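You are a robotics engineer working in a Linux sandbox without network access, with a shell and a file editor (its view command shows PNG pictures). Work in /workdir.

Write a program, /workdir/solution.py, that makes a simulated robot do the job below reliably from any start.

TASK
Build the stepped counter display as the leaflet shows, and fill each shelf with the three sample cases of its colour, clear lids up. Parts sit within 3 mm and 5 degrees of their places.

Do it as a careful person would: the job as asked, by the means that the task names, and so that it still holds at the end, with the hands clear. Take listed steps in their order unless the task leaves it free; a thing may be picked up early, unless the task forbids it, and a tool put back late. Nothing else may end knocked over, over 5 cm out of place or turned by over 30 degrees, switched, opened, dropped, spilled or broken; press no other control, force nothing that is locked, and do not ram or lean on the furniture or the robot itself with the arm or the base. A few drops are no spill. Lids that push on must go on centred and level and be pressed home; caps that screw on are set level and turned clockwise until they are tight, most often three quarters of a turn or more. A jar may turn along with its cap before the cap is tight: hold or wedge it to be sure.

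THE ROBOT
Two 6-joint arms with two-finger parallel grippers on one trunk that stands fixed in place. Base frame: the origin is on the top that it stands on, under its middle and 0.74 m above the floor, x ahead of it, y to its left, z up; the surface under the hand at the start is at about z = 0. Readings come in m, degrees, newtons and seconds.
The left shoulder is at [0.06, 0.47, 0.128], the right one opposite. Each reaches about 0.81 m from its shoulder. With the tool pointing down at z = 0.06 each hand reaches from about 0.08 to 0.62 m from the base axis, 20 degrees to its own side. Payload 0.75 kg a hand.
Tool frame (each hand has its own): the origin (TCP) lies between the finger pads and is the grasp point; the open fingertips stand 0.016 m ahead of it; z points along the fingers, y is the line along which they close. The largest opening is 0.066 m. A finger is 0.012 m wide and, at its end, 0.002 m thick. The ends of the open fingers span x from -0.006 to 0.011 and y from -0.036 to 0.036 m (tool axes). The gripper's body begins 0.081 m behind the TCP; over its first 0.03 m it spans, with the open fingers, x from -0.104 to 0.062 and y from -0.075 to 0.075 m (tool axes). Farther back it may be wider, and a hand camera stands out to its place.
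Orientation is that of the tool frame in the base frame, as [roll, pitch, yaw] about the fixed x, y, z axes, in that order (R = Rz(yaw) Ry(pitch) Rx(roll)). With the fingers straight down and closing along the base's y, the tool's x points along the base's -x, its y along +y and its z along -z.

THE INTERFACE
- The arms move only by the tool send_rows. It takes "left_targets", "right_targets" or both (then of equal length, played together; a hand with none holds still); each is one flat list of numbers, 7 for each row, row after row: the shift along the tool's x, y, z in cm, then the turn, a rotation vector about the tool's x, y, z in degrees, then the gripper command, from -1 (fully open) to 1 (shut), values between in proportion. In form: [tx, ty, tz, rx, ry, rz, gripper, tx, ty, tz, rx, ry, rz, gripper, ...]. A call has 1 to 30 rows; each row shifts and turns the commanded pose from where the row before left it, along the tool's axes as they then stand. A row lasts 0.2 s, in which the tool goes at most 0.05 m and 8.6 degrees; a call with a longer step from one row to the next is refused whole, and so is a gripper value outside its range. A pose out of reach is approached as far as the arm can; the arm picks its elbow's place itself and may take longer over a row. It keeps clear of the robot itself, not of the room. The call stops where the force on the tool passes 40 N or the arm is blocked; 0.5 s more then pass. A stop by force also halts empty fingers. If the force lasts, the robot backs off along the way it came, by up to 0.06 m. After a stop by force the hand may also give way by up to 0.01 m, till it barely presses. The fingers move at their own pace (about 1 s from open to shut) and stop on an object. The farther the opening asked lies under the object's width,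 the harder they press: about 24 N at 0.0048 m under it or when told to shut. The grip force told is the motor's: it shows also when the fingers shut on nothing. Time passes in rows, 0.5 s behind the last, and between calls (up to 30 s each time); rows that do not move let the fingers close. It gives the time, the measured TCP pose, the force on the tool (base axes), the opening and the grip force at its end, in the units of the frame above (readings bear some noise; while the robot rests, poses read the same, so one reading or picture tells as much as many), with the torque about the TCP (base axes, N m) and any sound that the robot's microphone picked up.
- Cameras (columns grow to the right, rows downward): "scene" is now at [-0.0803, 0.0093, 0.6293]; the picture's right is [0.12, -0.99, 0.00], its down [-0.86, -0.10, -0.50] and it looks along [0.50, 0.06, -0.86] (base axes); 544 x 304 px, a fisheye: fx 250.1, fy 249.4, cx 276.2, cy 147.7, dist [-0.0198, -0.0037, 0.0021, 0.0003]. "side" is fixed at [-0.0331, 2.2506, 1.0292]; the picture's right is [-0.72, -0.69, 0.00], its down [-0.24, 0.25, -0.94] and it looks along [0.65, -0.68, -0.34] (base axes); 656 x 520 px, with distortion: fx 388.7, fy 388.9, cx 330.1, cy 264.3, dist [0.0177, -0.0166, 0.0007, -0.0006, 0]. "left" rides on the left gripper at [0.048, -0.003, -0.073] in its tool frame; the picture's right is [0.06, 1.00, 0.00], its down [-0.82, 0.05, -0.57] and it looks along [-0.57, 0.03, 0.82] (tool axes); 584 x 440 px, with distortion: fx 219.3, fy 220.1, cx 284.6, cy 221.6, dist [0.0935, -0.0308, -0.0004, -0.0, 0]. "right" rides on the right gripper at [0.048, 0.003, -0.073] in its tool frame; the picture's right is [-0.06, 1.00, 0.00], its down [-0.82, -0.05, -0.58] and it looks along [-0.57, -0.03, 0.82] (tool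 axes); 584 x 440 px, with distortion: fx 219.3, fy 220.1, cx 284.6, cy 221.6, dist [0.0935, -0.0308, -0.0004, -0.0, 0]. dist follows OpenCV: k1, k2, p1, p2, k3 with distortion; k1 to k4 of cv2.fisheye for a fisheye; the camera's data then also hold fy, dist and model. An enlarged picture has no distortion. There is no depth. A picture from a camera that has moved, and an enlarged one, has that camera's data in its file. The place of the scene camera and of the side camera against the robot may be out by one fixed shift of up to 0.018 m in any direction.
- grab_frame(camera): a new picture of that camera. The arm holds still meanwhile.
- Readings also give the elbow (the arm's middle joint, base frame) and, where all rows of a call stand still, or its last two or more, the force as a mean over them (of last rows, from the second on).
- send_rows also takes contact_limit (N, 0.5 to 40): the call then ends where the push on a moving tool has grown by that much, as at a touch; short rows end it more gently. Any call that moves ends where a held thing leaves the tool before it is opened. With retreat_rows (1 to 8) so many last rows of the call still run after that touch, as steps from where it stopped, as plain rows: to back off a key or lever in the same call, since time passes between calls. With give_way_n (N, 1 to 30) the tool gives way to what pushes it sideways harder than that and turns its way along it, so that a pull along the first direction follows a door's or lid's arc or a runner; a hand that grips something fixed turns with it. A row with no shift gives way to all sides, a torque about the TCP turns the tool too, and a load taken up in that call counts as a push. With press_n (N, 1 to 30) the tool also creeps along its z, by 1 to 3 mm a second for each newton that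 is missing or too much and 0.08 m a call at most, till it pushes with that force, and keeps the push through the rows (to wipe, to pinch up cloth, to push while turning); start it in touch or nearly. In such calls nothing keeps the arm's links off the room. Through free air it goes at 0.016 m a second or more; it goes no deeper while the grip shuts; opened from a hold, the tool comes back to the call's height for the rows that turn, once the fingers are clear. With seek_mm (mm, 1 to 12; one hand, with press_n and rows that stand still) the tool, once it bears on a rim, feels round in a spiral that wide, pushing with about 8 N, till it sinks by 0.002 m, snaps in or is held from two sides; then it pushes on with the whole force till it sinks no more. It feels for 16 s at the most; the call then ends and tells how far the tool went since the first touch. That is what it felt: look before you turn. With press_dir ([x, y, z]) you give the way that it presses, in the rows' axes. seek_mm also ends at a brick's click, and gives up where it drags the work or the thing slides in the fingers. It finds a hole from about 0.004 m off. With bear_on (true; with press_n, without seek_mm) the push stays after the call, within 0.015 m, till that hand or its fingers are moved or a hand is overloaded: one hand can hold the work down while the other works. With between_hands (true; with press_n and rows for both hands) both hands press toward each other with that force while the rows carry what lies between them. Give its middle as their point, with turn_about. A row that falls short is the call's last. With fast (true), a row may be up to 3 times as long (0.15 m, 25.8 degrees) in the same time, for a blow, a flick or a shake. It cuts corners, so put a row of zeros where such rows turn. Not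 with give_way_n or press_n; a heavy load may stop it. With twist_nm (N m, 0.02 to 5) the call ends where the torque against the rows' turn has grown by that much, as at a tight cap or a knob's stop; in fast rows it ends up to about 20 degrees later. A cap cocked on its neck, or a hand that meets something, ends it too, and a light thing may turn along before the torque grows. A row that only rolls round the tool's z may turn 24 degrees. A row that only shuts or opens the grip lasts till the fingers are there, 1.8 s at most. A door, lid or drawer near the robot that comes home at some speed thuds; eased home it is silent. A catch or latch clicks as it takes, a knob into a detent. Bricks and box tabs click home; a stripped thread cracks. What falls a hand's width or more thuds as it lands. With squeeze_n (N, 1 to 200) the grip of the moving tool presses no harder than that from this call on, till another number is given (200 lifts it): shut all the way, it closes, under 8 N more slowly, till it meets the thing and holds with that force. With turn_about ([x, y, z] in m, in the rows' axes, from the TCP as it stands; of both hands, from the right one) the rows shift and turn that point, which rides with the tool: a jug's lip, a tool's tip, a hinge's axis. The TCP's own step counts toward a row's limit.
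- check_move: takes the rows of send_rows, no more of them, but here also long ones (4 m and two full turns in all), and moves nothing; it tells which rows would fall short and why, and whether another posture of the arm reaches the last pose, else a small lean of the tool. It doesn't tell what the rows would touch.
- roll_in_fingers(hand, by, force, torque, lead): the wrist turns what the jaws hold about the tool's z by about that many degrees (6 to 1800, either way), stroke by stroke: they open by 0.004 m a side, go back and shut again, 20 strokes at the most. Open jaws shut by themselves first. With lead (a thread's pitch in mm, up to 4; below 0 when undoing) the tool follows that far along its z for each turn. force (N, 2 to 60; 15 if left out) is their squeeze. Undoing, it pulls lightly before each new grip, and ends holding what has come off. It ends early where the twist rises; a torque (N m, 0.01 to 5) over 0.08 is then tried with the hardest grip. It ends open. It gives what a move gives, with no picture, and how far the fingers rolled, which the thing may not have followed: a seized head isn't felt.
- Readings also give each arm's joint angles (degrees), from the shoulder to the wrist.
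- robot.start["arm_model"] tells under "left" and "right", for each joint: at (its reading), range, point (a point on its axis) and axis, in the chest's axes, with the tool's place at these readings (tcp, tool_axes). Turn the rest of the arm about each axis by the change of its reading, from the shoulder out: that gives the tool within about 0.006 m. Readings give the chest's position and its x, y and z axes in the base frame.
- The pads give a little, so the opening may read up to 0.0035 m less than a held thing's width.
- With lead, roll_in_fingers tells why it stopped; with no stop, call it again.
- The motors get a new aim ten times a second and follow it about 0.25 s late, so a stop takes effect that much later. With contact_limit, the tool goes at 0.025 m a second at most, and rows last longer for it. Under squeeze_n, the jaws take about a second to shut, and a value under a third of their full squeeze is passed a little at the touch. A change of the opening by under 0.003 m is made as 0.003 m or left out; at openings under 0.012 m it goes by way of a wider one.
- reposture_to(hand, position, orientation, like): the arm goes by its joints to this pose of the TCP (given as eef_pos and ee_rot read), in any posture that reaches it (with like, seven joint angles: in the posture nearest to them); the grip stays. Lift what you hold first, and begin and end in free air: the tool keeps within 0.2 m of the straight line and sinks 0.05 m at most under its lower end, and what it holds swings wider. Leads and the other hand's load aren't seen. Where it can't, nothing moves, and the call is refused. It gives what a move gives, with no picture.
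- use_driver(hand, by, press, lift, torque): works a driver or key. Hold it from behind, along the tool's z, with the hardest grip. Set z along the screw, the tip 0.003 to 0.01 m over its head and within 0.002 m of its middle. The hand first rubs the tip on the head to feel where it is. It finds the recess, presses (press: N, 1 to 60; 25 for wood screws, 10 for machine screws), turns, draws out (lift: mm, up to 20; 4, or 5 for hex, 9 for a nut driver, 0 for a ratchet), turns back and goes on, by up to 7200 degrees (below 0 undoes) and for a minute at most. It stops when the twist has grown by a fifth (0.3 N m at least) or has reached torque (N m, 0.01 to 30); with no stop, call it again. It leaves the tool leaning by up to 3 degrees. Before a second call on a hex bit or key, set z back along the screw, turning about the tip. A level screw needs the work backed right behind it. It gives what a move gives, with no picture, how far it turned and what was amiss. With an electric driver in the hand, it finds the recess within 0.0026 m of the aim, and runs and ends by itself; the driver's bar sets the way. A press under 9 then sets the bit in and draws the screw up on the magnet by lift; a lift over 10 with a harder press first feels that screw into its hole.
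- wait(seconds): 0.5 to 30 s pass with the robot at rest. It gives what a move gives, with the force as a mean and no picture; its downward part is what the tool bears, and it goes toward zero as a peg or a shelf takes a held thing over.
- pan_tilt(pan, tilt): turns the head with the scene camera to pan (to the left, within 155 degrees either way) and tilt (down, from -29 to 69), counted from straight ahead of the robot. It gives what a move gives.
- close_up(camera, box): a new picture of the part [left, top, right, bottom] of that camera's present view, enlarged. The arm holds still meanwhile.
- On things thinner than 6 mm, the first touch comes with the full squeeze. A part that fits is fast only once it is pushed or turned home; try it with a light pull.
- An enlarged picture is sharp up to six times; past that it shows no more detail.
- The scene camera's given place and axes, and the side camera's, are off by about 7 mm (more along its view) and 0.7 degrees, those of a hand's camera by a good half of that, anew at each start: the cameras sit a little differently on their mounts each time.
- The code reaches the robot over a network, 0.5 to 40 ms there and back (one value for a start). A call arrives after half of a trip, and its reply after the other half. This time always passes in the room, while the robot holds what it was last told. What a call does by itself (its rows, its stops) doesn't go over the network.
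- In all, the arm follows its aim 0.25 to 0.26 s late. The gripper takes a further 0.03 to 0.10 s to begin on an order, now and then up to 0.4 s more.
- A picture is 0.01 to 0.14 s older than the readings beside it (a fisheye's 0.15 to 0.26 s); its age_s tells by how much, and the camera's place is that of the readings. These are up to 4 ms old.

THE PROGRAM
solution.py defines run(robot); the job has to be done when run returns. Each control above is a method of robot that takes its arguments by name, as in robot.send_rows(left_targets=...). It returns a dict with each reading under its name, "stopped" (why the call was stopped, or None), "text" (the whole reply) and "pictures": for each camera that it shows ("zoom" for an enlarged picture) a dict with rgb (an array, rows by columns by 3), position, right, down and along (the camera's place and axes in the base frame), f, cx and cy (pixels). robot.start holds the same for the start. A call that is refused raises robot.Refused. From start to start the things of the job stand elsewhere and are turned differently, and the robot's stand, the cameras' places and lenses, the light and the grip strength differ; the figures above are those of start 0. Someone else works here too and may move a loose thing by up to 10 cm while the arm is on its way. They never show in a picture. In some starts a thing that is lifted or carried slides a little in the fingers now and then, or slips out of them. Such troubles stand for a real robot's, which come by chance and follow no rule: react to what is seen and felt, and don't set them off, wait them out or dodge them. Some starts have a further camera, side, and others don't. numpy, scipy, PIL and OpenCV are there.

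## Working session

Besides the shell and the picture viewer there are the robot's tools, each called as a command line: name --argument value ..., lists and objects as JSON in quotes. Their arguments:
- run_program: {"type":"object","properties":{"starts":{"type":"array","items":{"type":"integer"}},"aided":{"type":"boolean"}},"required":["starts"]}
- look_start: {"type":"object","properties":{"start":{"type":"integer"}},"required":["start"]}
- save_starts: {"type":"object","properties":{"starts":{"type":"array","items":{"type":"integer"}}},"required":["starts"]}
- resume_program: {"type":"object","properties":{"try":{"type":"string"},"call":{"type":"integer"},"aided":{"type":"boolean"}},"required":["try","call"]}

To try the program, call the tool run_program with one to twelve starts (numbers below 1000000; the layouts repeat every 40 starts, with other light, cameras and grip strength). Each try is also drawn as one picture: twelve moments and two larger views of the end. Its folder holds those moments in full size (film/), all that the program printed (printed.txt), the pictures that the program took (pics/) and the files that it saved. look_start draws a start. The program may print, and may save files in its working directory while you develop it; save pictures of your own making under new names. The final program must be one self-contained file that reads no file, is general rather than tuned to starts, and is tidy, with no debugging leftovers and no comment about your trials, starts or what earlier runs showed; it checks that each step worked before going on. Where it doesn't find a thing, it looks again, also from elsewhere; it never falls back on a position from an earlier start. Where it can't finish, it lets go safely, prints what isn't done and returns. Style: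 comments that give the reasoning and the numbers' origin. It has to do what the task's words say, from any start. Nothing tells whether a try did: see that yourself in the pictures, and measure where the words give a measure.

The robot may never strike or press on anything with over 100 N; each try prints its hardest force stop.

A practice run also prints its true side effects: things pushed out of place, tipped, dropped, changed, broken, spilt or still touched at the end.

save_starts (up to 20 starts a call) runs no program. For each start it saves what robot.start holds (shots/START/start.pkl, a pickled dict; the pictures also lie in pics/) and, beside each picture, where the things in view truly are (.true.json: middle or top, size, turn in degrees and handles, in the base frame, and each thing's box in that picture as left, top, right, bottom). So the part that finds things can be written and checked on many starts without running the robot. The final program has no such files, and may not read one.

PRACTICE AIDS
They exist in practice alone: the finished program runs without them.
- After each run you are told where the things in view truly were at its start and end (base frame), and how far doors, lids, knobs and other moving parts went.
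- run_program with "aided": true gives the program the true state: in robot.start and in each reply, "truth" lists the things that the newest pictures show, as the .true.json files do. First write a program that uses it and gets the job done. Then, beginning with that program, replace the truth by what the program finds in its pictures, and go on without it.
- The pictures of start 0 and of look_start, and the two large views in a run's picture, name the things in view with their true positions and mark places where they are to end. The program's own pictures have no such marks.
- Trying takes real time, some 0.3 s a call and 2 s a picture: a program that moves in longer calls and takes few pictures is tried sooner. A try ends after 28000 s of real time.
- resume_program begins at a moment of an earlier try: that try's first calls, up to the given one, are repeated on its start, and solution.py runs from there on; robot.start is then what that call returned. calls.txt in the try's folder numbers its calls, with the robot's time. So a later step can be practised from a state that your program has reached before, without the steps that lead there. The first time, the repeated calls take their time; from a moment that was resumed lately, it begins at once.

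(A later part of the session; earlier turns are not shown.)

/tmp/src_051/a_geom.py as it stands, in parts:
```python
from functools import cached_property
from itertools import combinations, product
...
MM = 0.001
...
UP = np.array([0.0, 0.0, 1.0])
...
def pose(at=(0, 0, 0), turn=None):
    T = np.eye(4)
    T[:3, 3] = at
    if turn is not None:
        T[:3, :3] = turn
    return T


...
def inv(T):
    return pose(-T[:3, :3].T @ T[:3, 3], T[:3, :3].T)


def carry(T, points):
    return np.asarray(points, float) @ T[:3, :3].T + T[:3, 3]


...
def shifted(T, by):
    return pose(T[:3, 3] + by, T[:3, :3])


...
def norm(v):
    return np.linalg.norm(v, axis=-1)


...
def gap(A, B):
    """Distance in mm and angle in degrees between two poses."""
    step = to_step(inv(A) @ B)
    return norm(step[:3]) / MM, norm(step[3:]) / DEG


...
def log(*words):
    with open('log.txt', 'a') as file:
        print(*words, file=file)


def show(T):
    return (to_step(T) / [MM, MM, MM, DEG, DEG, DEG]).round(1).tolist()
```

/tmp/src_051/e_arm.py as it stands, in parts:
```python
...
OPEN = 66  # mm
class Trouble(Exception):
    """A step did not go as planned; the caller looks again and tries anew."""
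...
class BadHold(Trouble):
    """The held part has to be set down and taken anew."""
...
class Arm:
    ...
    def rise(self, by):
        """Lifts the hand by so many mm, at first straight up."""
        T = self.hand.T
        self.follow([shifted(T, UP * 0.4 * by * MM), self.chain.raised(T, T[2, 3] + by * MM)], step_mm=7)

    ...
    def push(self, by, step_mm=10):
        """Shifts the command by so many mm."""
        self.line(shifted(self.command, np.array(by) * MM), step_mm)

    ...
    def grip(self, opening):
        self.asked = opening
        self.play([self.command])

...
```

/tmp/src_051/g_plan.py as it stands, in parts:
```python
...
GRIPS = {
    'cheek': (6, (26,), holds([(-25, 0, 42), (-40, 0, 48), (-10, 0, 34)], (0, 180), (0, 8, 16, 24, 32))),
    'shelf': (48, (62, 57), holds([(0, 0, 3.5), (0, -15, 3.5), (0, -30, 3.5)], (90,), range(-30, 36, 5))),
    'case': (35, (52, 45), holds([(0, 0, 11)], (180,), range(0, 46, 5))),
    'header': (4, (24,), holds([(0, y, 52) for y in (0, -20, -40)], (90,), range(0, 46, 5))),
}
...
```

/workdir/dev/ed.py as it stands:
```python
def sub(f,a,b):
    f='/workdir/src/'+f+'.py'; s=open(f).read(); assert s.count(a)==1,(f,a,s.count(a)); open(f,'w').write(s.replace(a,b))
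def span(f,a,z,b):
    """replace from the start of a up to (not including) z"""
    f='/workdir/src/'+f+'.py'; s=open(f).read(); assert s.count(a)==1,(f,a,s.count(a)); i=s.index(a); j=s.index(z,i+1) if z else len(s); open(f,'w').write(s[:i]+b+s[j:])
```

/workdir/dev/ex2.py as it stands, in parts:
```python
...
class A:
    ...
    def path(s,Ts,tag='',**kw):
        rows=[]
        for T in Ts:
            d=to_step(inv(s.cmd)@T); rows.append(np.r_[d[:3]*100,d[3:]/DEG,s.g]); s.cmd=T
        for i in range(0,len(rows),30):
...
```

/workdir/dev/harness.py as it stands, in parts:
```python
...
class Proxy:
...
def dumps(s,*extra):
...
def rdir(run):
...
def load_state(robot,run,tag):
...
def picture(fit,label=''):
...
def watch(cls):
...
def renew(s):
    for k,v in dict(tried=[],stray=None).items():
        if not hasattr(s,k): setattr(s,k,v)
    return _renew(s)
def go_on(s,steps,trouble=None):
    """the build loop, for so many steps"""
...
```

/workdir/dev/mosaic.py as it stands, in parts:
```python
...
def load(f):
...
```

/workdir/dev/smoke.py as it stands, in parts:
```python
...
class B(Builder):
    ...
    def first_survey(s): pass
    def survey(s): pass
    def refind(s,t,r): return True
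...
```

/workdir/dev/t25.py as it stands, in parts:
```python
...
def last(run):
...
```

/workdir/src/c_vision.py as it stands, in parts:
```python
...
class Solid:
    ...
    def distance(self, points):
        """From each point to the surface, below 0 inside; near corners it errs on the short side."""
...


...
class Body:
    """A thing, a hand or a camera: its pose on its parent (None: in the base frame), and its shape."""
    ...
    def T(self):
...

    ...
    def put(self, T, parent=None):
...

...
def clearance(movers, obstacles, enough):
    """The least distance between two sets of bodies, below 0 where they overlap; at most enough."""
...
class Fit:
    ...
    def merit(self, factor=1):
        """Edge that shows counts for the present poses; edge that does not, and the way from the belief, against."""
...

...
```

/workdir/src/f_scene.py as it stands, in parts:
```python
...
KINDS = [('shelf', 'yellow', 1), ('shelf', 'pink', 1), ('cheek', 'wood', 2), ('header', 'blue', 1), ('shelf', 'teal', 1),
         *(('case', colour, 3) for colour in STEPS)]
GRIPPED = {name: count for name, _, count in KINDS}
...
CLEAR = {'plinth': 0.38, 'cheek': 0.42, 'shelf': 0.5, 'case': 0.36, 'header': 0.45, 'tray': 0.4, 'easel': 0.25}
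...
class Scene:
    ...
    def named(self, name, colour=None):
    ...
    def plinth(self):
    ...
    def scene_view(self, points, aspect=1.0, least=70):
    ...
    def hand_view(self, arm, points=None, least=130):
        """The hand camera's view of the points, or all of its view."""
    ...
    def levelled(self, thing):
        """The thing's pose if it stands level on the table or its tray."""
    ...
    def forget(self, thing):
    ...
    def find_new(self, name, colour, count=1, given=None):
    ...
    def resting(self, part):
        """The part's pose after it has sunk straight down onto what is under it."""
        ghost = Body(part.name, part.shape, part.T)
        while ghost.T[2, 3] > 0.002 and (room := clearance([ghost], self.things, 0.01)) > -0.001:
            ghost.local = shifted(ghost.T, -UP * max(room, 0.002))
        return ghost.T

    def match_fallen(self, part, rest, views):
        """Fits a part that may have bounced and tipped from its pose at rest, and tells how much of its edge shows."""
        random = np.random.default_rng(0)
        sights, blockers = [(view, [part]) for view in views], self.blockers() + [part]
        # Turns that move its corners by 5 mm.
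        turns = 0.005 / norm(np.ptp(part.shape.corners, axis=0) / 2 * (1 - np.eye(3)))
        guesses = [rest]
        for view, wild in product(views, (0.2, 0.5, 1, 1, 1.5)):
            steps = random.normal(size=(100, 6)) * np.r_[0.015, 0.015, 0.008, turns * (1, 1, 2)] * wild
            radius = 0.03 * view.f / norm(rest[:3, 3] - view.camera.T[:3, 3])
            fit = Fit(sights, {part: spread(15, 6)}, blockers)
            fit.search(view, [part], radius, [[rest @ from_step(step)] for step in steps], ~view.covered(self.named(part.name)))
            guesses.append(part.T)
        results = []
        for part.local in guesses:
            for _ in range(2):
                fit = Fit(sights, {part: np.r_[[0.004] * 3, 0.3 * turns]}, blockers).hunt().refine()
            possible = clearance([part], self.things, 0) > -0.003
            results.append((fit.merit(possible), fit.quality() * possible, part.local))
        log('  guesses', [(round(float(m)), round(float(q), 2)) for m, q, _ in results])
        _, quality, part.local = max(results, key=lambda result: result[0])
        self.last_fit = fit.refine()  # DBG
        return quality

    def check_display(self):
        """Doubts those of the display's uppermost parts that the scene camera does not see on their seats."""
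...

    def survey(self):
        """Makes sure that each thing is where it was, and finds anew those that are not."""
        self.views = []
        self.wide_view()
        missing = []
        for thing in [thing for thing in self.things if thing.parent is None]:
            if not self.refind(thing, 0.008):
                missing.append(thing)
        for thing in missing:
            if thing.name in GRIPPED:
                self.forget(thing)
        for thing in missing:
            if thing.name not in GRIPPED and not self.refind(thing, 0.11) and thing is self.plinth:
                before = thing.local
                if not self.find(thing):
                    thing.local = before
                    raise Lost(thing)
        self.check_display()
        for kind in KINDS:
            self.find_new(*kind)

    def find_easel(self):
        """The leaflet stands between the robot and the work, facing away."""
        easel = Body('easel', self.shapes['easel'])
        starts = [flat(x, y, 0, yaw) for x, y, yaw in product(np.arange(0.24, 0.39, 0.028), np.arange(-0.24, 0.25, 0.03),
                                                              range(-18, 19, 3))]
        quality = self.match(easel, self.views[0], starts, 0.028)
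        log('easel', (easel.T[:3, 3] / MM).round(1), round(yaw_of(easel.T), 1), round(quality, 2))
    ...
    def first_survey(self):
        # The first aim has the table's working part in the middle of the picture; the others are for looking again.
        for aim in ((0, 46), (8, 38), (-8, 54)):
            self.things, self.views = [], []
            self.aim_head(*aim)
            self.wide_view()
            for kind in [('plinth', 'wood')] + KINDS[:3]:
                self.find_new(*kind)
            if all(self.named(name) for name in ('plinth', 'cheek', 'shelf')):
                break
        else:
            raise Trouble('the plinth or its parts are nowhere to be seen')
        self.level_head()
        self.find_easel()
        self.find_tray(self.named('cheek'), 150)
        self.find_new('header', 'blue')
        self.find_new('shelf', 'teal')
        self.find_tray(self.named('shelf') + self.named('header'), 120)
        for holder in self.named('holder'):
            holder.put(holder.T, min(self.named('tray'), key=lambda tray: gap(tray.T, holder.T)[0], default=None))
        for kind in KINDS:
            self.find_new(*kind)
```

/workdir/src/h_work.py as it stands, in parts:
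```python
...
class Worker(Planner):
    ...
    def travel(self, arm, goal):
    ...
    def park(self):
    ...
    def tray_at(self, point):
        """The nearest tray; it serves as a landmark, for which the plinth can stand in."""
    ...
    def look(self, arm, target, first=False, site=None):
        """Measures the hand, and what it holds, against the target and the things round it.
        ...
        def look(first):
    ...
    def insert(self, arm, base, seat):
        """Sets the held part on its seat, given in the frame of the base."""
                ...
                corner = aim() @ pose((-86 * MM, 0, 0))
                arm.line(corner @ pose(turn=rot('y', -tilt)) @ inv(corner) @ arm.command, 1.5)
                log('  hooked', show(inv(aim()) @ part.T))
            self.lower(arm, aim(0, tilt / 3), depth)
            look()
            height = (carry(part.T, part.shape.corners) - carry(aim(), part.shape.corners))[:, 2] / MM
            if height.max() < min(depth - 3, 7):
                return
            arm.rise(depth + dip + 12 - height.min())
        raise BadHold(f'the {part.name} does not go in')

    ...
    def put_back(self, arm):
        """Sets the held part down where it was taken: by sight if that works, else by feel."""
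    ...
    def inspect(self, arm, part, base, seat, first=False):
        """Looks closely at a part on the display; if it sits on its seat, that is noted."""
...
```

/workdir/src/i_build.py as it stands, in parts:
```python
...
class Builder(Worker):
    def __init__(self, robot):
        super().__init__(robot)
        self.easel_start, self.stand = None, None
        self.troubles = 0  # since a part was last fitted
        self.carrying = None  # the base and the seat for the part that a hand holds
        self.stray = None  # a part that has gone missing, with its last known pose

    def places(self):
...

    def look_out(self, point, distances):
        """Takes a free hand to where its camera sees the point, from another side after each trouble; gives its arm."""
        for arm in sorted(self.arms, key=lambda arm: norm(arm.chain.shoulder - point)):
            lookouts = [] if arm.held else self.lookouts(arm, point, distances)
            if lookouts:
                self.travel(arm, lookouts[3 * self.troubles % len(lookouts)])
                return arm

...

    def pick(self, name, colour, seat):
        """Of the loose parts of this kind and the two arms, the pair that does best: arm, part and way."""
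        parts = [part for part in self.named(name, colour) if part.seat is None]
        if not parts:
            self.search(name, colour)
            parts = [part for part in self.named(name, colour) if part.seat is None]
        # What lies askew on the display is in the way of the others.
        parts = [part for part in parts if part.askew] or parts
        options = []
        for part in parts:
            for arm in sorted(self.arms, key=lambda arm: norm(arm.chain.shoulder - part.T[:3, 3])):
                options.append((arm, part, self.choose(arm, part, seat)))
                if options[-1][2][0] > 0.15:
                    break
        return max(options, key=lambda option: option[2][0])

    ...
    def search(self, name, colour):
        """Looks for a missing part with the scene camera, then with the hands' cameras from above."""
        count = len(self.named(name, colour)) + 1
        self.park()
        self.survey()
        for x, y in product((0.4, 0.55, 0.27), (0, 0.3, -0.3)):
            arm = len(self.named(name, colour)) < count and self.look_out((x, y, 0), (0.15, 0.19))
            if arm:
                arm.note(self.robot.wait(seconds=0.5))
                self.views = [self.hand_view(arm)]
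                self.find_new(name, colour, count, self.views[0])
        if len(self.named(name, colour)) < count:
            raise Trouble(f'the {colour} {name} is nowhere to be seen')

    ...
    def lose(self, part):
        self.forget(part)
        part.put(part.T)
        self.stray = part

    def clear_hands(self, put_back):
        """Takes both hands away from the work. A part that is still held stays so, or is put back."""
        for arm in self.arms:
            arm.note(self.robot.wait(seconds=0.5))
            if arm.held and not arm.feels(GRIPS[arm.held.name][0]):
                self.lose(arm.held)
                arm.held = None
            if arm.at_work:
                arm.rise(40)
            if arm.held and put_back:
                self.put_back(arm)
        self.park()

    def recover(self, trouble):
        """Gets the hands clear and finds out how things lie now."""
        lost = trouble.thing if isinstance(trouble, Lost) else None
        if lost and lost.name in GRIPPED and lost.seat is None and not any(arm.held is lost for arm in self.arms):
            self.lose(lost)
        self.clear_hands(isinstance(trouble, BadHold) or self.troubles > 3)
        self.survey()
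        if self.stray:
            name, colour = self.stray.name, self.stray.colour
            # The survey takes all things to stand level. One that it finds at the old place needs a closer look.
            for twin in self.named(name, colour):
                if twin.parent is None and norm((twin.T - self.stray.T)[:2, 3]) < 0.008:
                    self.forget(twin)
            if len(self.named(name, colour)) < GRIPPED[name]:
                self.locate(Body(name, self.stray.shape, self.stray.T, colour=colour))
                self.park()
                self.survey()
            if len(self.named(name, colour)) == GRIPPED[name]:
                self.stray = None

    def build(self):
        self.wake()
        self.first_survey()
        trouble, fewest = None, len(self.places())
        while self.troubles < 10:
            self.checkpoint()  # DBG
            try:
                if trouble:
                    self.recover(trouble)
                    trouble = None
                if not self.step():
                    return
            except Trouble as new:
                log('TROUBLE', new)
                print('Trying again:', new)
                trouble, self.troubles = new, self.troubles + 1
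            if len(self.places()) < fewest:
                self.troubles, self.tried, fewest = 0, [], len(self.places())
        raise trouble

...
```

View /workdir/dev/v/t.png

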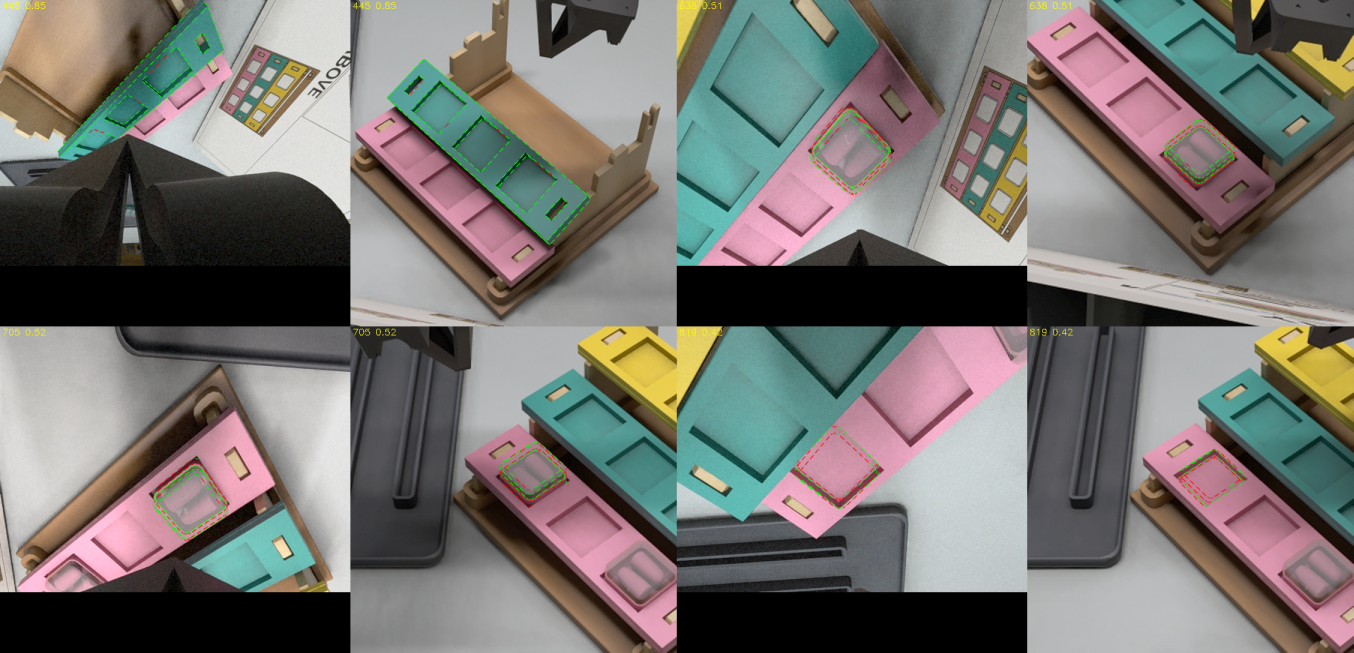

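```bash
cd /workdir/dev; PYTHONPATH=. python3 - <<'E'
from ed import *
sub('f_scene','''            possible = clearance([part], self.things, 0) > -0.003
''','''            possible = self.can_lie(part)
''')
sub('f_scene','''    def match_fallen(self''','''    def can_lie(self, part):
        """Whether the part's pose is one of rest: neither in the air nor sunk into the table or another thing."""
        dots = carry(part.T, part.shape.painted)
        inside = np.min([solid.distance(carry(inv(thing.T), dots)) for thing in self.things for solid in thing.shape.solids], 0)
        return np.mean(np.minimum(inside, dots[:, 2]) < 0) < 0.25 and gap(self.resting(part), part.T)[0] < 7

    def match_fallen(self''')
sub('f_scene','''        while ghost.T[2, 3] > 0.002 and (room''','''        while carry(ghost.T, part.shape.corners)[:, 2].min() > 0.002 and (room''')
E
cat > fal2.py <<'E'
# false fits: hunts at empty places in the saved views
from harness import *
import f_scene,time; f_scene.log=lambda *a:None
from i_build import *
for n,places in (('819',[(60,-54,37),(60,0,37),(8,-54,59),(60,-80,43)]),('638',[(60,54,37),(60,0,37),(8,54,59),(8,0,59)]),('705',[(60,-54,37),(60,0,37)])):
  for p in places:
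    s,part,rest,views=pickle.load(open(rdir(51)+f'/fallen{n}.pkl','rb'))
    q=s.match_fallen(part,s.plinth.T@pose(np.array(p)*MM),views); print(n,p,round(q,2),round(s.last_fit.merit()),show(inv(s.plinth.T)@part.T))
E
time python3 fal2.py
```

```text
819 (60, -54, 37) 0.24 -10 [55.5, -35.1, 41.8, -19.6, -9.2, 1.5]
819 (60, 0, 37) 0.25 -27 [44.6, 11.0, 61.5, -3.9, -20.2, -1.8]
819 (8, -54, 59) 0.37 -67 [11.4, -58.6, 47.0, -15.9, -6.4, 2.6]
819 (60, -80, 43) 0.29 -3 [49.0, -42.9, 46.6, -3.3, -2.2, 0.4]
638 (60, 54, 37) 0.51 57 [59.8, 54.4, 37.8, 0.2, -0.6, 1.0]
638 (60, 0, 37) 0.51 57 [59.8, 54.4, 37.8, 0.2, -0.6, 1.0]
638 (8, 54, 59) 0.49 52 [59.8, 54.1, 37.5, -5.3, -1.0, 0.6]
638 (8, 0, 59) 0.22 -91 [24.6, 7.7, 65.9, 5.5, -6.0, -1.1]
705 (60, -54, 37) 0.52 53 [59.2, -55.0, 37.1, -0.4, 0.2, 0.3]
705 (60, 0, 37) 0.52 37 [59.1, -55.0, 37.1, -0.4, 0.4, 0.2]
real	3m36.474s
user	2m46.807s
sys	0m4.574s
```

```bash
cd /workdir/dev; PYTHONPATH=. python3 - <<'E'
from ed import *
span('i_build','    def look_out(self','    def pick(self','''    def look_out(self, point, distances, attempt):
        """Takes a free hand to where its camera sees the point, from another side at each attempt; gives its arm."""
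        for arm in sorted(self.arms, key=lambda arm: norm(arm.chain.shoulder - point)):
            lookouts = [] if arm.held else self.lookouts(arm, point, distances)
            if lookouts:
                self.travel(arm, lookouts[5 * attempt % len(lookouts)])
                return arm

    def second_look(self, part, base, seat):
        """Inspects a doubted part once more; tells whether it sits on its seat after all."""
        arm = self.look_out(part.T[:3, 3], (0.07, 0.1, 0.15), self.troubles)
        return arm and self.inspect(arm, part, base, seat, True)

    def locate(self, part):
        """Looks closely round the place where a part was last, as it may lie there tilted or on the display."""
        rest = self.resting(part)
        under = min([self.plinth, self.tray_at(rest[:3, 3])], key=lambda thing: gap(thing.T, rest)[0] * MM - thing.shape.radius)
        around = np.concatenate([carry(rest, part.shape.corners) + by for by in product((-0.04, 0.04), (-0.04, 0.04), (0,))])
        for attempt in range(3):
            arm = self.look_out(carry(rest, part.shape.middle), (0.11, 0.15, 0.19), self.troubles - 1 + attempt)
            if not arm:
                return
            self.look(arm, under, True)
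            quality = self.match_fallen(part, rest, [self.hand_view(arm, around), self.scene_view(around)])
            log('fallen', part.name, round(quality, 2), show(inv(rest) @ part.T), show(part.T))
            if quality > CLEAR[part.name] + 0.05:
                part.put(part.T, under if max(gap(part.T, self.levelled(part))) > 2 else None)
                return self.things.append(part)

''')
sub('i_build',"self.look_out((x, y, 0), (0.15, 0.19))","self.look_out((x, y, 0), (0.15, 0.19), self.troubles)")
sub('i_build','''            if arm.at_work:
                arm.rise(40)
            if arm.held and put_back:
                self.put_back(arm)
        self.park()
''','''            if not arm.held and arm.asked < arm.opening - 2:
                arm.grip(min(arm.opening + 10, OPEN))
            if arm.at_work:
                arm.rise(40)
            if arm.held and put_back:
                self.put_back(arm)
        self.park()
        for arm in self.arms:
            if not arm.held:
                arm.grip(OPEN)
''')
sub('h_work','''            arm.rise(depth + dip + 12 - height.min())
''','''            arm.rise(max(depth + dip + 12 - height.min(), 10))
            if height.min() > depth + dip + 8:
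                raise BadHold(f'something lies under the {part.name}')
''')
E
cat > drops.py <<'E'
import sys; sys.path.insert(0,'/workdir/dev')
from harness import *
import i_build
from i_build import *
watch(Builder)
mf=Builder.match_fallen
def match_fallen(s,part,rest,views):
    note=s.robot.n; open(f'fallen{note}.pkl','wb').write(dumps(s,part,rest,views))
    q=mf(s,part,rest,views); cv2.imwrite(f'fallen{note}.jpg',picture(s.last_fit,f'{note} {q:.2f}')); s.last_fit=None; return q
Builder.match_fallen=match_fallen
rng=np.random.default_rng(1); done=set(); low=Builder.lower; C=dict(kinds=('shelf','case'),sig=5,high=30)
def lower(s,arm,aim,depth):
    k=len(s.places())
    if k in done or arm.held.name not in C['kinds']: return low(s,arm,aim,depth)
    done.add(k); by=np.r_[rng.normal(size=2)*C['sig'],rng.uniform(8,C['high'])]; log('DROP',by.round(1))
    arm.push((0,0,by[2]+8)); arm.push((*by[:2],0)); arm.grip(min(66,GRIPS[arm.held.name][0]+16)); arm.rise(30); arm.grip(0); arm.held.put(shifted(arm.held.T,-UP*0.03),arm.pads)
    raise Trouble('dropped')
Builder.lower=lower
E
./lg 48:17 "STATE|FILL" 90 | head -30
```

```text
STATE 1 call 47
STATE 2 call 108
FILL cheek wood [0.0 -88.0 9.0] left 0.73 [525.5 185.2 4.0 -0.0 -0.0 0.1] [-42.4 0.0 64.4 
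STATE 3 call 157
FILL cheek wood [0.0 88.0 9.0] left 0.93 [525.2 136.8 3.9 0.0 -0.0 0.7] [-25.1 0.0 58.6 0.
STATE 4 call 208
STATE 5 call 268
FILL shelf pink [60.0 0.0 33.0] right 0.56 [547.7 -372.8 4.0 -0.0 0.0 171.9] [0.0 26.9 19.
STATE 6 call 322
FILL shelf teal [8.0 0.0 55.0] right 0.6 [474.3 -362.6 4.0 0.0 -0.0 171.9] [0.0 10.5 19.5 
STATE 7 call 373
FILL shelf yellow [-44.0 0.0 77.0] right 0.69 [621.4 -383.6 4.0 -0.0 0.0 172.2] [0.0 -10.5
STATE 8 call 427
FILL case pink [0.0 54.0 4.0] left 0.87 [470.6 375.7 4.0 0.0 0.0 15.3] [-0.0 -3.1 27.3 124
STATE 9 call 473
FILL case pink [0.0 -54.0 4.0] left 0.88 [524.2 296.1 4.0 0.0 0.0 83.2] [-3.1 0.0 27.3 -17
STATE 10 call 519
FILL case pink [0.0 0.0 4.0] left 0.82 [599.7 235.6 4.0 0.0 0.0 -6.7] [1.7 -0.0 27.5 0.0 1
STATE 11 call 566
FILL case teal [0.0 54.0 4.0] left 0.64 [603.7 377.5 4.0 -0.0 0.0 13.6] [0.0 1.2 27.6 116.
STATE 12 call 616
FILL case teal [0.0 -54.0 4.0] left 0.73 [423.6 296.7 4.0 0.0 0.0 69.0] [-0.2 0.0 27.6 -17
STATE 13 call 662
FILL case teal [0.0 0.0 4.0] left 0.69 [450.5 235.1 4.0 0.0 0.0 3.2] [-0.0 -0.2 27.6 119.3
STATE 14 call 711
FILL case yellow [0.0 54.0 4.0] left 0.48 [524.0 355.0 4.0 0.0 0.0 -1.7] [0.0 4.1 27.1 110
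STATE 15 call 756
FILL case yellow [0.0 -54.0 4.0] left 0.41 [598.6 296.0 4.0 0.0 0.0 -1.8] [0.0 5.5 26.7 10
STATE 16 call 808
FILL case yellow [0.0 0.0 4.0] left 0.45 [359.3 256.3 0.0 0.0 0.0 41.1] [-4.1 0.0 27.1 0.0
```

```bash
cd /workdir; cat > solution.py <<'E'
import sys; sys.path.insert(0,'/workdir/dev')
from drops import *
@guarded
def run(robot):
    C.update(kinds=('case',),sig=8,high=45)
    s=load_state(robot,'48:17',8); go_on(s,34)
E
```

```text
(no output)
```

resume_program --try "048_start17" --call 427

```text
start 17: the program ran to its end; ended at 2486 s after 1377 calls; force stops 0; side effects: none; picture: runs/053_start17/film.png
truly, at the start (base frame, m): display plinth middle [0.544, -0.079, 0.011], turned 148.0 degrees; stepped cheek middle [0.53, 0.137, 0.055], turned 90.0 degrees; stepped cheek middle [0.53, 0.185, 0.055], turned 90.0 degrees; display shelf middle [0.552, -0.372, 0.009], turned 82.0 degrees; sample case middle [0.53, 0.295, 0.013], turned 83.0 degrees; sample case middle [0.605, 0.235, 0.013], turned 83.0 degrees; sample case middle [0.476, 0.374, 0.013], turned 106.0 degrees; display shelf middle [0.479, -0.362, 0.009], turned 82.0 degrees; sample case middle [0.61, 0.377, 0.013], turned -76.0 degrees; sample case middle [0.455, 0.235, 0.013], turned 93.0 degrees; sample case middle [0.428, 0.297, 0.013], turned -21.0 degrees; display shelf middle [0.626, -0.382, 0.009], turned 82.0 degrees; sample case middle [0.364, 0.257, 0.009], turned 131.0 degrees; sample case middle [0.53, 0.355, 0.013], turned 88.0 degrees; sample case middle [0.605, 0.295, 0.013], turned 88.0 degrees; header sign middle [0.418, -0.353, 0.042], turned 82.0 degrees
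truly, at the end (base frame, m): display plinth middle [0.432, -0.036, 0.011], turned 41.0 degrees; stepped cheek middle [0.366, -0.094, 0.06], turned -139.0 degrees; stepped cheek middle [0.499, 0.022, 0.06], turned -139.0 degrees; display shelf middle [0.393, 0.009, 0.038], turned 41.0 degrees; sample case middle [0.434, 0.044, 0.046], turned 131.0 degrees; sample case middle [0.394, 0.009, 0.046], turned 42.0 degrees; sample case middle [0.353, -0.027, 0.046], turned 131.0 degrees; display shelf middle [0.428, -0.03, 0.06], turned 41.0 degrees; sample case middle [0.387, -0.066, 0.068], turned -48.0 degrees; sample case middle [0.427, -0.03, 0.068], turned 131.0 degrees; sample case middle [0.469, 0.006, 0.068], turned 41.0 degrees; display shelf middle [0.462, -0.07, 0.082], turned -139.0 degrees; sample case middle [0.462, -0.069, 0.099], turned -171.0 degrees; sample case middle [0.503, -0.034, 0.09], turned 131.0 degrees; sample case middle [0.421, -0.106, 0.09], turned -49.0 degrees; header sign middle [0.418, -0.353, 0.042], turned 82.0 degrees
T: dropped
T: dropped
T: dropped
T: dropped
T: dropped
T: dropped
T: dropped
T: dropped
T: dropped
T: the case is not where it was
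T: the case is not where it was
T: the case is not where it was
T: the case is not where it was
T: the case is not where it was
T: the case is not where it was
T: the case is not where it was
T: the case is not where it was
T: the case is not where it was
T: the case is not where it was
T: the case is not where it was
T: the case is not where it was
T: the case is not where it was
T: the case is not where it was
T: the case is not where it was
T: no hand can bring the yellow case to its place
T: no hand can bring the yellow case to its place
places left 2
```

```bash
cd /workdir/dev; ./lg 53 "DROP|fallen|PLACED|TROUBLE|FILL" 130 | head -60; ./lg 53 "." 190 | grep -v "^refind.* $" | grep -m1 -B14 -A3 "not where"
```

```text
FILL case pink [0.0 54.0 4.0] left 0.87 [470.6 375.7 4.0 0.0 0.0 15.3] [-0.0 -3.1 27.3 124.7 124.7 -5.4]
DROP [ 2.8  6.6 13.3]
TROUBLE dropped
fallen case 0.52 [0.3 -0.7 3.3 -1.1 0.4 -2.3] [349.1 -20.4 45.0 -0.3 0.5 39.1]
FILL case pink [0.0 54.0 4.0] right 0.9 [349.0 -20.8 45.2 -0.2 0.5 39.3] [-0.0 -4.5 27.0 127.3 127.3 -0.0]
PLACED case pink [6.7 3.3 6.2] 1.9
PLACED case pink [ 0.1 -0.1  0.9] 0.4
FILL case pink [0.0 -54.0 4.0] left 0.88 [524.7 295.1 4.0 0.0 0.0 83.2] [-4.5 0.0 27.0 -180.0 0.0 0.0]
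DROP [-10.4   7.2  23.7]
TROUBLE dropped
fallen case 0.61 [-7.1 -1.7 -0.1 -0.3 -11.5 1.7] [424.2 48.6 41.9 13.9 -7.3 132.4]
FILL case pink [0.0 -54.0 4.0] left 0.73 [424.0 48.9 42.2 13.9 -7.3 132.4] [-0.2 0.0 27.6 -178.5 0.0 23.5]
PLACED case pink [4.3 0.1 3.3] 12.2
PLACED case pink [-0.1  0.4  0.6] 0.5
FILL case pink [0.0 0.0 4.0] left 0.82 [599.7 234.9 4.0 0.0 0.0 -6.8] [1.7 -0.0 27.5 0.0 170.0 -0.0]
DROP [-4.3  4.6 28.3]
TROUBLE dropped
fallen case 0.57 [6.8 0.5 -2.1 0.2 -0.9 1.3] [388.2 8.3 38.5 0.4 0.3 -47.4]
FILL case pink [0.0 0.0 4.0] left 0.86 [388.1 8.2 38.8 0.4 0.3 -47.4] [3.1 -0.0 27.3 0.0 175.0 -0.0]
PLACED case pink [0.4 0.4 0.2] 0.9
FILL case teal [0.0 54.0 4.0] left 0.64 [604.6 377.6 4.0 0.0 0.0 13.3] [0.0 1.2 27.6 116.4 116.4 -20.5]
DROP [ 2.4  0.2 27.9]
TROUBLE dropped
fallen case 0.63 [-4.1 -11.3 -2.5 -0.0 0.3 0.6] [380.3 -67.4 61.2 -0.6 0.3 41.5]
FILL case teal [0.0 54.0 4.0] right 1.0 [380.4 -67.4 61.4 -0.6 0.2 41.7] [-0.0 -4.5 27.0 127.3 127.3 -0.0]
PLACED case teal [-0.5  0.1  0.8] 0.8
FILL case teal [0.0 -54.0 4.0] left 0.73 [422.2 297.1 4.0 0.0 0.0 69.0] [-0.2 0.0 27.6 -178.5 0.0 23.5]
DROP [-5.9 -1.3 19.2]
TROUBLE dropped
fallen case 0.6 [-16.3 -5.7 -2.8 -0.2 -0.0 0.1] [463.0 4.7 60.9 -0.3 -0.2 131.2]
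FILL case teal [0.0 -54.0 4.0] left 0.71 [462.6 4.6 61.2 -0.2 -0.3 131.3] [-0.2 0.0 27.6 -178.5 0.0 23.5]
PLACED case teal [ 0.2 -1.1  0.4] 0.3
FILL case teal [0.0 0.0 4.0] left 0.73 [449.2 235.2 4.0 0.0 0.0 2.8] [-0.0 -0.2 27.6 119.3 119.3 -15.7]
DROP [ 4.8  0.3 22.9]
TROUBLE dropped
fallen case 0.62 [-2.0 -23.4 1.7 0.5 0.2 -4.5] [428.0 -31.2 66.4 -0.5 0.1 36.7]
FILL case teal [0.0 0.0 4.0] right 0.67 [427.8 -31.1 66.8 -0.4 0.1 36.9] [0.0 0.2 27.6 -119.3 119.3 15.7]
PLACED case teal [ 4.8 -3.9  6.3] 4.2
PLACED case teal [-0.3  0.6  0.9] 0.7
FILL case yellow [0.0 54.0 4.0] left 0.48 [524.6 355.9 4.0 0.0 0.0 1.1] [0.0 4.1 27.1 110.4 110.4 -29.6]
DROP [-6.3 -2.1 35.8]
TROUBLE dropped
fallen case 0.56 [0.8 -21.8 -0.9 -1.8 11.7 -1.3] [494.6 -38.0 84.5 -4.1 10.9 39.8]
FILL case yellow [0.0 54.0 4.0] right 0.48 [494.3 -37.7 84.9 -4.0 10.9 40.2] [-4.1 0.0 27.1 0.0 150.0 -0.0]
PLACED case yellow [-1.7 -0.5  3.2] 11.4
PLACED case yellow [0.1 0.2 0.8] 0.2
FILL case yellow [0.0 -54.0 4.0] left 0.41 [600.4 295.3 4.0 0.0 0.0 -1.9] [0.0 5.5 26.7 107.3 107.3 -33.8]
DROP [-2.2 10.4 44.3]
TROUBLE dropped
fallen case 0.65 [-1.1 -9.7 2.9 -0.8 -0.1 3.0] [411.5 -99.1 88.5 -0.4 0.2 43.9]
FILL case yellow [0.0 -54.0 4.0] right 1.0 [411.3 -99.1 88.8 -0.3 0.2 44.0] [-0.0 -4.5 27.0 127.3 127.3 -0.0]
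PLACED case yellow [2.  7.7 6.4] 3.2
PLACED case yellow [0.3 0.  0.7] 0.4
FILL case yellow [0.0 0.0 4.0] left 0.48 [356.5 259.7 0.0 0.0 0.0 42.0] [-4.1 0.0 27.1 0.0 150.0 -0.0]
DROP [-21.7 -15.1  28. ]
TROUBLE dropped
FILL case yellow [0.0 0.0 4.0] right 0.5 [546.9 -86.6 0.0 -0.0 0.0 0.8] [-0.0 -1.2 27.6 -116.4 116.4 20.5]
TROUBLE the case is not where it was
FILL case yellow [0.0 0.0 4.0] right 0.41 [546.8 -86.6 0.0 -0.0 0.0 1.6] [-0.0 -4.1 27.1 -110.4 110.4 29.6]
TROUBLE the case is not where it was
opening 34.0
lifted 34.0 [354.7 258.5 34.6 -0.8 0.2 41.3]
look left shelf q0.74 all0.70 [[311 311] [126 127] [181 181]] held0.62 by [-0.5 -0.6 -0.4 -0.1 0.1 0.1] [0.1 0.3 -0.8 0.1 0.2 -0.2]
  seen [-6.9 -2.4 24.7 -0.0 1.0 -0.0]
look left shelf q0.72 all0.69 [[310 310] [126 126] [173 173]] held0.63 by [0.3 0.4 0.4 0.1 0.3 -0.0] [0.2 0.3 -0.8 0.1 0.3 -0.2]
  seen [-0.6 0.3 14.9 -0.2 0.4 -0.1]
DROP [-21.7 -15.1  28. ]
TROUBLE dropped
STATE 26 call 1267
display [('sh' 0.81) ('sh' 0.93) ('ch' 0.66) ('ch' 0.7) ('sh' 0.93) ('ca' 0.54) ('ca' 0.57) ('ca' 0.54) ('ca' 0.66) ('ca' 0.65) ('ca' 0.64) ('ca' 0.59) ('ca' 0.58)]
find case yellow [547.7 -86.    0. ] 84 q0.42 c0.48
find case yellow [546.9 -86.6   0. ] 1 q0.43 c0.43
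FILL case yellow [0.0 0.0 4.0] right 0.5 [546.9 -86.6 0.0 -0.0 0.0 0.8] [-0.0 -1.2 27.6 -116.4 116.4 20.5]
look right case q0.22 all0.42 [[75 76] [-21 6]]  by [0.2 0.7 -0.6 0.7 0.2 -0.4] 
TROUBLE the case is not where it was
STATE 27 call 1284
display [('sh' 0.81) ('sh' 0.93) ('ch' 0.66) ('ch' 0.7) ('sh' 0.93) ('ca' 0.55) ('ca' 0.57) ('ca' 0.54) ('ca' 0.65) ('ca' 0.64) ('ca' 0.64) ('ca' 0.6) ('ca' 0.58)]
find case yellow [547.7 -86.    0. ] 84 q0.43 c0.48
```

```bash
cd /workdir/dev; grep -n "survey()\|stray" ../src/*.py | cut -c1-120; PYTHONPATH=. python3 - <<'E'
from ed import *
sub('f_scene','''    def survey(self):
        """Makes sure that each thing is where it was, and finds anew those that are not."""
''','''    def verify(self):
        """Makes sure that each thing is where it was. A part that is not is forgotten, other things are followed."""
''')
sub('f_scene','''        self.check_display()
        for kind in KINDS:
            self.find_new(*kind)
''','''        self.check_display()

    def find_parts(self):
        for kind in KINDS:
            self.find_new(*kind)

    def survey(self):
        self.verify()
        self.find_parts()
''')
sub('f_scene','''default=None))
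        for kind in KINDS:
            self.find_new(*kind)
''','''default=None))
        self.find_parts()
''')
sub('i_build',"        self.stray = None  # a part that has gone missing, with its last known pose\n","        self.fallen = None  # the part that last left the fingers or the display, with its last known pose\n")
span('i_build','    def locate(self','    def pick(self','''    def locate(self, last):
        """Looks closely round the place where a missing part was last, as it may lie there tilted or on the display."""
        part, rest = Body(last.name, last.shape, colour=last.colour), self.resting(last)
        under = min([self.plinth, self.tray_at(rest[:3, 3])], key=lambda thing: gap(thing.T, rest)[0] * MM - thing.shape.radius)
        around = np.concatenate([carry(rest, part.shape.corners) + by for by in product((-0.04, 0.04), (-0.04, 0.04), (0,))])
        for attempt in self.troubles - 1 + np.arange(3):
            missing = len(self.named(part.name, part.colour)) < GRIPPED[part.name]
            arm = missing and self.look_out(carry(rest, part.shape.middle), (0.11, 0.15, 0.19), attempt)
            if not arm:
                break
            with suppress(Lost):
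                self.look(arm, under, True)
                quality = self.match_fallen(part, rest, [self.hand_view(arm, around), self.scene_view(around)])
                log('fallen', part.name, round(quality, 2), show(inv(rest) @ part.T), show(part.T))
                if quality > CLEAR[part.name] + 0.05:
                    part.put(part.T, under if max(gap(part.T, self.levelled(part))) > 2 else None)
                    self.things.append(part)
        self.park()

''')
sub('a_geom','from functools import','from contextlib import suppress\nfrom functools import')
sub('i_build','''        self.park()
        self.survey()
        for x, y in product''','''        if not self.troubles:  # after a trouble it has just looked
            self.park()
            self.survey()
        for x, y in product''')
sub('i_build','''        self.forget(part)
        part.put(part.T)
        self.stray = part
''','''        self.forget(part)
        if part.parent:
            self.fallen = part
        part.put(part.T)
''')
span('i_build','    def recover(self','    def build(self','''    def recover(self, trouble):
        """Gets the hands clear and finds out how things lie now."""
        lost = trouble.thing if isinstance(trouble, Lost) else None
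        gone = lost and lost.name in GRIPPED and lost.seat is None and not any(arm.held is lost for arm in self.arms)
        if gone:
            self.lose(lost)
        self.clear_hands(isinstance(trouble, BadHold) or self.troubles > 3)
        self.verify()
        # The search from afar takes all parts to stand level on the table or a tray. So it comes second for one
        # that has fallen, and is not believed where it finds a part just where the hand saw none.
        if self.fallen:
            self.locate(self.fallen)
        self.find_parts()
        if gone and lost is not self.fallen:
            for twin in self.named(lost.name, lost.colour):
                if twin.parent is None and gap(twin.T, lost.T)[0] < 8:
                    self.forget(twin)
            self.locate(lost)

''')
sub('harness'.replace('harness','../dev/harness'),"dict(tried=[],stray=None)","dict(tried=[],fallen=None)")
E
sed -i 's/    def survey(s): pass/    def verify(s): pass\n    def find_parts(s): pass\n    def locate(s,p): pass/' smoke.py; python3 smoke.py 6 0.03 v | tail -8; ./lg 53 "STATE 2[56]"
```

```text
../src/i_build.py:12:        self.stray = None  # a part that has gone missing, with its last known pose
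../src/i_build.py:163:        self.survey()
../src/i_build.py:180:            self.survey()
../src/i_build.py:186:            self.survey()
../src/i_build.py:196:        self.stray = part
../src/i_build.py:222:        self.survey()
../src/i_build.py:223:        if self.stray:
../src/i_build.py:224:            name, colour = self.stray.name, self.stray.colour
../src/i_build.py:227:                if twin.parent is None and norm((twin.T - self.stray.T)[:2, 3]) < 0.008:
../src/i_build.py:230:                self.locate(Body(name, self.stray.shape, self.stray.T, colour=colour))
../src/i_build.py:232:                self.survey()
../src/i_build.py:234:                self.stray = None
../src/i_build.py:238:        self.first_survey()
FILL case yellow [0.0, -54.0, 4.0] left 0.56 [362.0, 289.0, 0.0, 0.0, 0.0, 112.0] [2.7, -0.0, 27.4, -175.7, 0.0, 39.0]
TROUBLE the plinth is not where it was
Trying again: the plinth is not where it was
FILL case yellow [0.0, -54.0, 4.0] left 0.56 [362.0, 289.0, 0.0, 0.0, 0.0, 112.0] [0.0, 2.7, 27.4, 113.4, 113.4, -25.1]
FILL case yellow [0.0, 0.0, 4.0] left 0.48 [525.0, 225.0, 4.0, 0.0, 0.0, 143.0] [0.0, 4.1, 27.1, 110.4, 110.4, -29.6]
FILL header blue [-77.0, 0.0, 81.0] right 0.98 [441.0, -341.0, 4.0, 0.0, 0.0, 3.0] [0.0, 3.1, 68.3, -124.7, 124.7, 5.4]
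The display is built and filled.
13 s
STATE 25 call 1231
STATE 26 call 1267
```

```bash
cd /workdir; cat > solution.py <<'E'
import sys; sys.path.insert(0,'/workdir/dev')
from drops import *
@guarded
def run(robot):
    C.update(kinds=('header',),sig=2,high=12)
    s=load_state(robot,'53:17',26); go_on(s,8,Trouble('dropped'))
E
```

```text
(no output)
```

resume_program --try "053_start17" --call 1267

```text
start 17: the program ran to its end; ended at 2476 s after 348 calls; force stops 0; side effects: none; picture: runs/054_start17/film.png
truly, at the start (base frame, m): display plinth middle [0.544, -0.079, 0.011], turned 148.0 degrees; stepped cheek middle [0.53, 0.137, 0.055], turned 90.0 degrees; stepped cheek middle [0.53, 0.185, 0.055], turned 90.0 degrees; display shelf middle [0.552, -0.372, 0.009], turned 82.0 degrees; sample case middle [0.53, 0.295, 0.013], turned 83.0 degrees; sample case middle [0.605, 0.235, 0.013], turned 83.0 degrees; sample case middle [0.476, 0.374, 0.013], turned 106.0 degrees; display shelf middle [0.479, -0.362, 0.009], turned 82.0 degrees; sample case middle [0.61, 0.377, 0.013], turned -76.0 degrees; sample case middle [0.455, 0.235, 0.013], turned 93.0 degrees; sample case middle [0.428, 0.297, 0.013], turned -21.0 degrees; display shelf middle [0.626, -0.382, 0.009], turned 82.0 degrees; sample case middle [0.364, 0.257, 0.009], turned 131.0 degrees; sample case middle [0.53, 0.355, 0.013], turned 88.0 degrees; sample case middle [0.605, 0.295, 0.013], turned 88.0 degrees; header sign middle [0.418, -0.353, 0.042], turned 82.0 degrees
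truly, at the end (base frame, m): display plinth middle [0.432, -0.036, 0.011], turned 41.0 degrees; stepped cheek middle [0.366, -0.094, 0.06], turned -139.0 degrees; stepped cheek middle [0.499, 0.022, 0.06], turned -139.0 degrees; display shelf middle [0.393, 0.009, 0.038], turned 41.0 degrees; sample case middle [0.434, 0.044, 0.046], turned 131.0 degrees; sample case middle [0.394, 0.009, 0.046], turned 42.0 degrees; sample case middle [0.353, -0.027, 0.046], turned 131.0 degrees; display shelf middle [0.428, -0.03, 0.06], turned 41.0 degrees; sample case middle [0.387, -0.066, 0.068], turned -48.0 degrees; sample case middle [0.427, -0.03, 0.068], turned 131.0 degrees; sample case middle [0.469, 0.006, 0.068], turned 41.0 degrees; display shelf middle [0.462, -0.07, 0.082], turned -139.0 degrees; sample case middle [0.462, -0.069, 0.099], turned -171.0 degrees; sample case middle [0.503, -0.034, 0.09], turned 131.0 degrees; sample case middle [0.421, -0.106, 0.09], turned -49.0 degrees; header sign middle [0.418, -0.353, 0.042], turned 82.0 degrees
T: the case is not where it was
T: the case is not where it was
T: the case is not where it was
T: the case is not where it was
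T: the case is not where it was
T: the yellow case is nowhere to be seen
T: the case is not where it was
T: the case is not where it was
places left 2
```

```bash
cd /workdir/dev; ./lg 54 "." 190 | grep -v "^refind.* $" | head -30; ls ../runs/054*/fallen*.jpg | head; python3 - <<'E'
import cv2,glob,numpy as np
fs=sorted(glob.glob('/workdir/runs/054*/fallen*.jpg'))[:3]
ims=[cv2.imread(f) for f in fs]; W=max(i.shape[1] for i in ims)
cv2.imwrite('v/t.png',cv2.resize(np.vstack([np.pad(i,((0,0),(0,W-i.shape[1]),(0,0))) for i in ims]),None,fx=.6,fy=.6))
E
```

```text
STATE 27 call 1267
display [('sh' 0.81) ('sh' 0.93) ('ch' 0.67) ('ch' 0.7) ('sh' 0.93) ('ca' 0.51) ('ca' 0.54) ('ca' 0.51) ('ca' 0.64) ('ca' 0.64) ('ca' 0.63) ('ca' 0.61) ('ca' 0.6)]
look right plinth q0.65 all0.66 [[199 199]]  by [-0.1 1.0 0.2 0.3 0.1 0.2] 
  guesses [(0 0.0) (0 0.0) (19 0.3) (20 0.32) (25 0.33) (24 0.33) (0 0.0) (-3 0.0) (0 0.0) (0 0.0) (0 0.0)]
fallen case 0.33 [23.9 -4.5 3.6 11.0 -13.7 -23.4] [433.5 -84.8 100.8 5.1 -17.7 -71.9]
look right plinth q0.65 all0.67 [[245 245]]  by [0.2 0.1 0.7 0.1 -0.2 -0.0] 
  guesses [(20 0.3) (21 0.3) (24 0.32) (0 0.0) (20 0.3) (0 0.0) (21 0.32) (-1 0.0) (0 0.0) (0 0.0) (0 0.0)]
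fallen case 0.32 [12.1 -8.2 13.9 -3.2 -26.4 -25.0] [423.0 -78.4 111.1 -14.3 -23.7 -73.0]
look right plinth q0.65 all0.67 [[210 210]]  by [-0.8 1.0 0.3 0.4 0.1 0.1] 
  guesses [(-21 0.0) (0 0.0) (0 0.0) (16 0.36) (0 0.0) (0 0.0) (0 0.0) (0 0.0) (0 0.0) (0 0.0) (0 0.0)]
fallen case 0.36 [22.4 17.3 4.6 -24.1 25.1 39.2] [448.9 -69.3 101.9 -10.8 32.2 -8.0]
find case yellow [545.2 -94.   -0. ] 46 q0.22 c0.21
find case yellow [539.5 -85.9  -0. ] 86 q0.42 c0.13
find case yellow [570.3  87.7  -0. ] 44 q0.12 c0.00
find case yellow [566.9  95.4  -0. ] 20 q0.03 c0.00
find case yellow [ 582.7 -437.3    4. ] 45 q0.00 c0.00
find case yellow [ 576.6 -437.3    4. ] 45 q0.00 c0.00
find case yellow [ 527.9 -394.2    4. ] 45 q0.00 c0.00
find case yellow [ 322.1 -377.4    4. ] -0 q0.15 c0.00
find case yellow [ 368.5 -399.4   -0. ] 0 q0.29 c0.33
find case yellow [392.8 122.9  -0. ] 0 q0.42 c0.00
find case yellow [450.9 168.   -0. ] 75 q0.45 c0.00
find case yellow [502.7 158.9   4. ] -0 q0.35 c0.08
find case yellow [647.5 152.5   4. ] 45 q0.00 c0.00
find case yellow [641.4 152.5   4. ] 45 q0.00 c0.00
find case yellow [246.5   1.    0. ] 43 q0.00 c0.00
find case yellow [ 606.3 -426.7    4. ] 30 q0.30 c0.82
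find case yellow [ 628.8 -405.1    4. ] 60 q0.41 c0.44
FILL case yellow [0.0 0.0 4.0] right 0.9 [628.8 -405.1 4.0 -0.0 -0.0 60.0] [-0.0 -3.1 27.3 124.7 124.7 -5.4]
look right case q0.33 all0.43 [[28 33] [34 36]]  by [1.4 -1.5 -5.6 1.3 -0.0 0.2] 
../runs/054_start17/fallen1285.jpg
../runs/054_start17/fallen1290.jpg
../runs/054_start17/fallen1295.jpg
../runs/054_start17/fallen1348.jpg
../runs/054_start17/fallen1353.jpg
../runs/054_start17/fallen1358.jpg
../runs/054_start17/fallen1381.jpg
../runs/054_start17/fallen1386.jpg
../runs/054_start17/fallen1391.jpg
../runs/054_start17/fallen1415.jpg
```

View /workdir/dev/v/t.png

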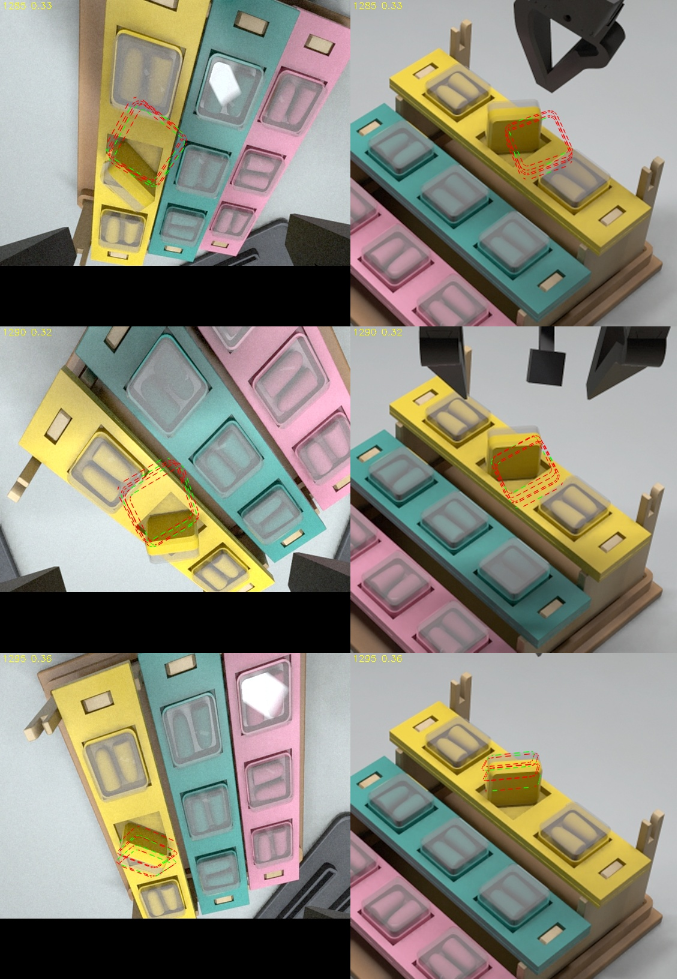

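```bash
cd /workdir; cat > dev/whole.py <<'E'
import sys; sys.path.insert(0,'/workdir/dev')
from drops import *
C.update(kinds=())
@guarded
def run(robot): i_build.run(Proxy(robot))
E
cp dev/whole.py solution.py; df -h . | tail -1; du -sh runs
```

```text
/dev/vda        252G   16G   66G  20% /
14G	runs
```

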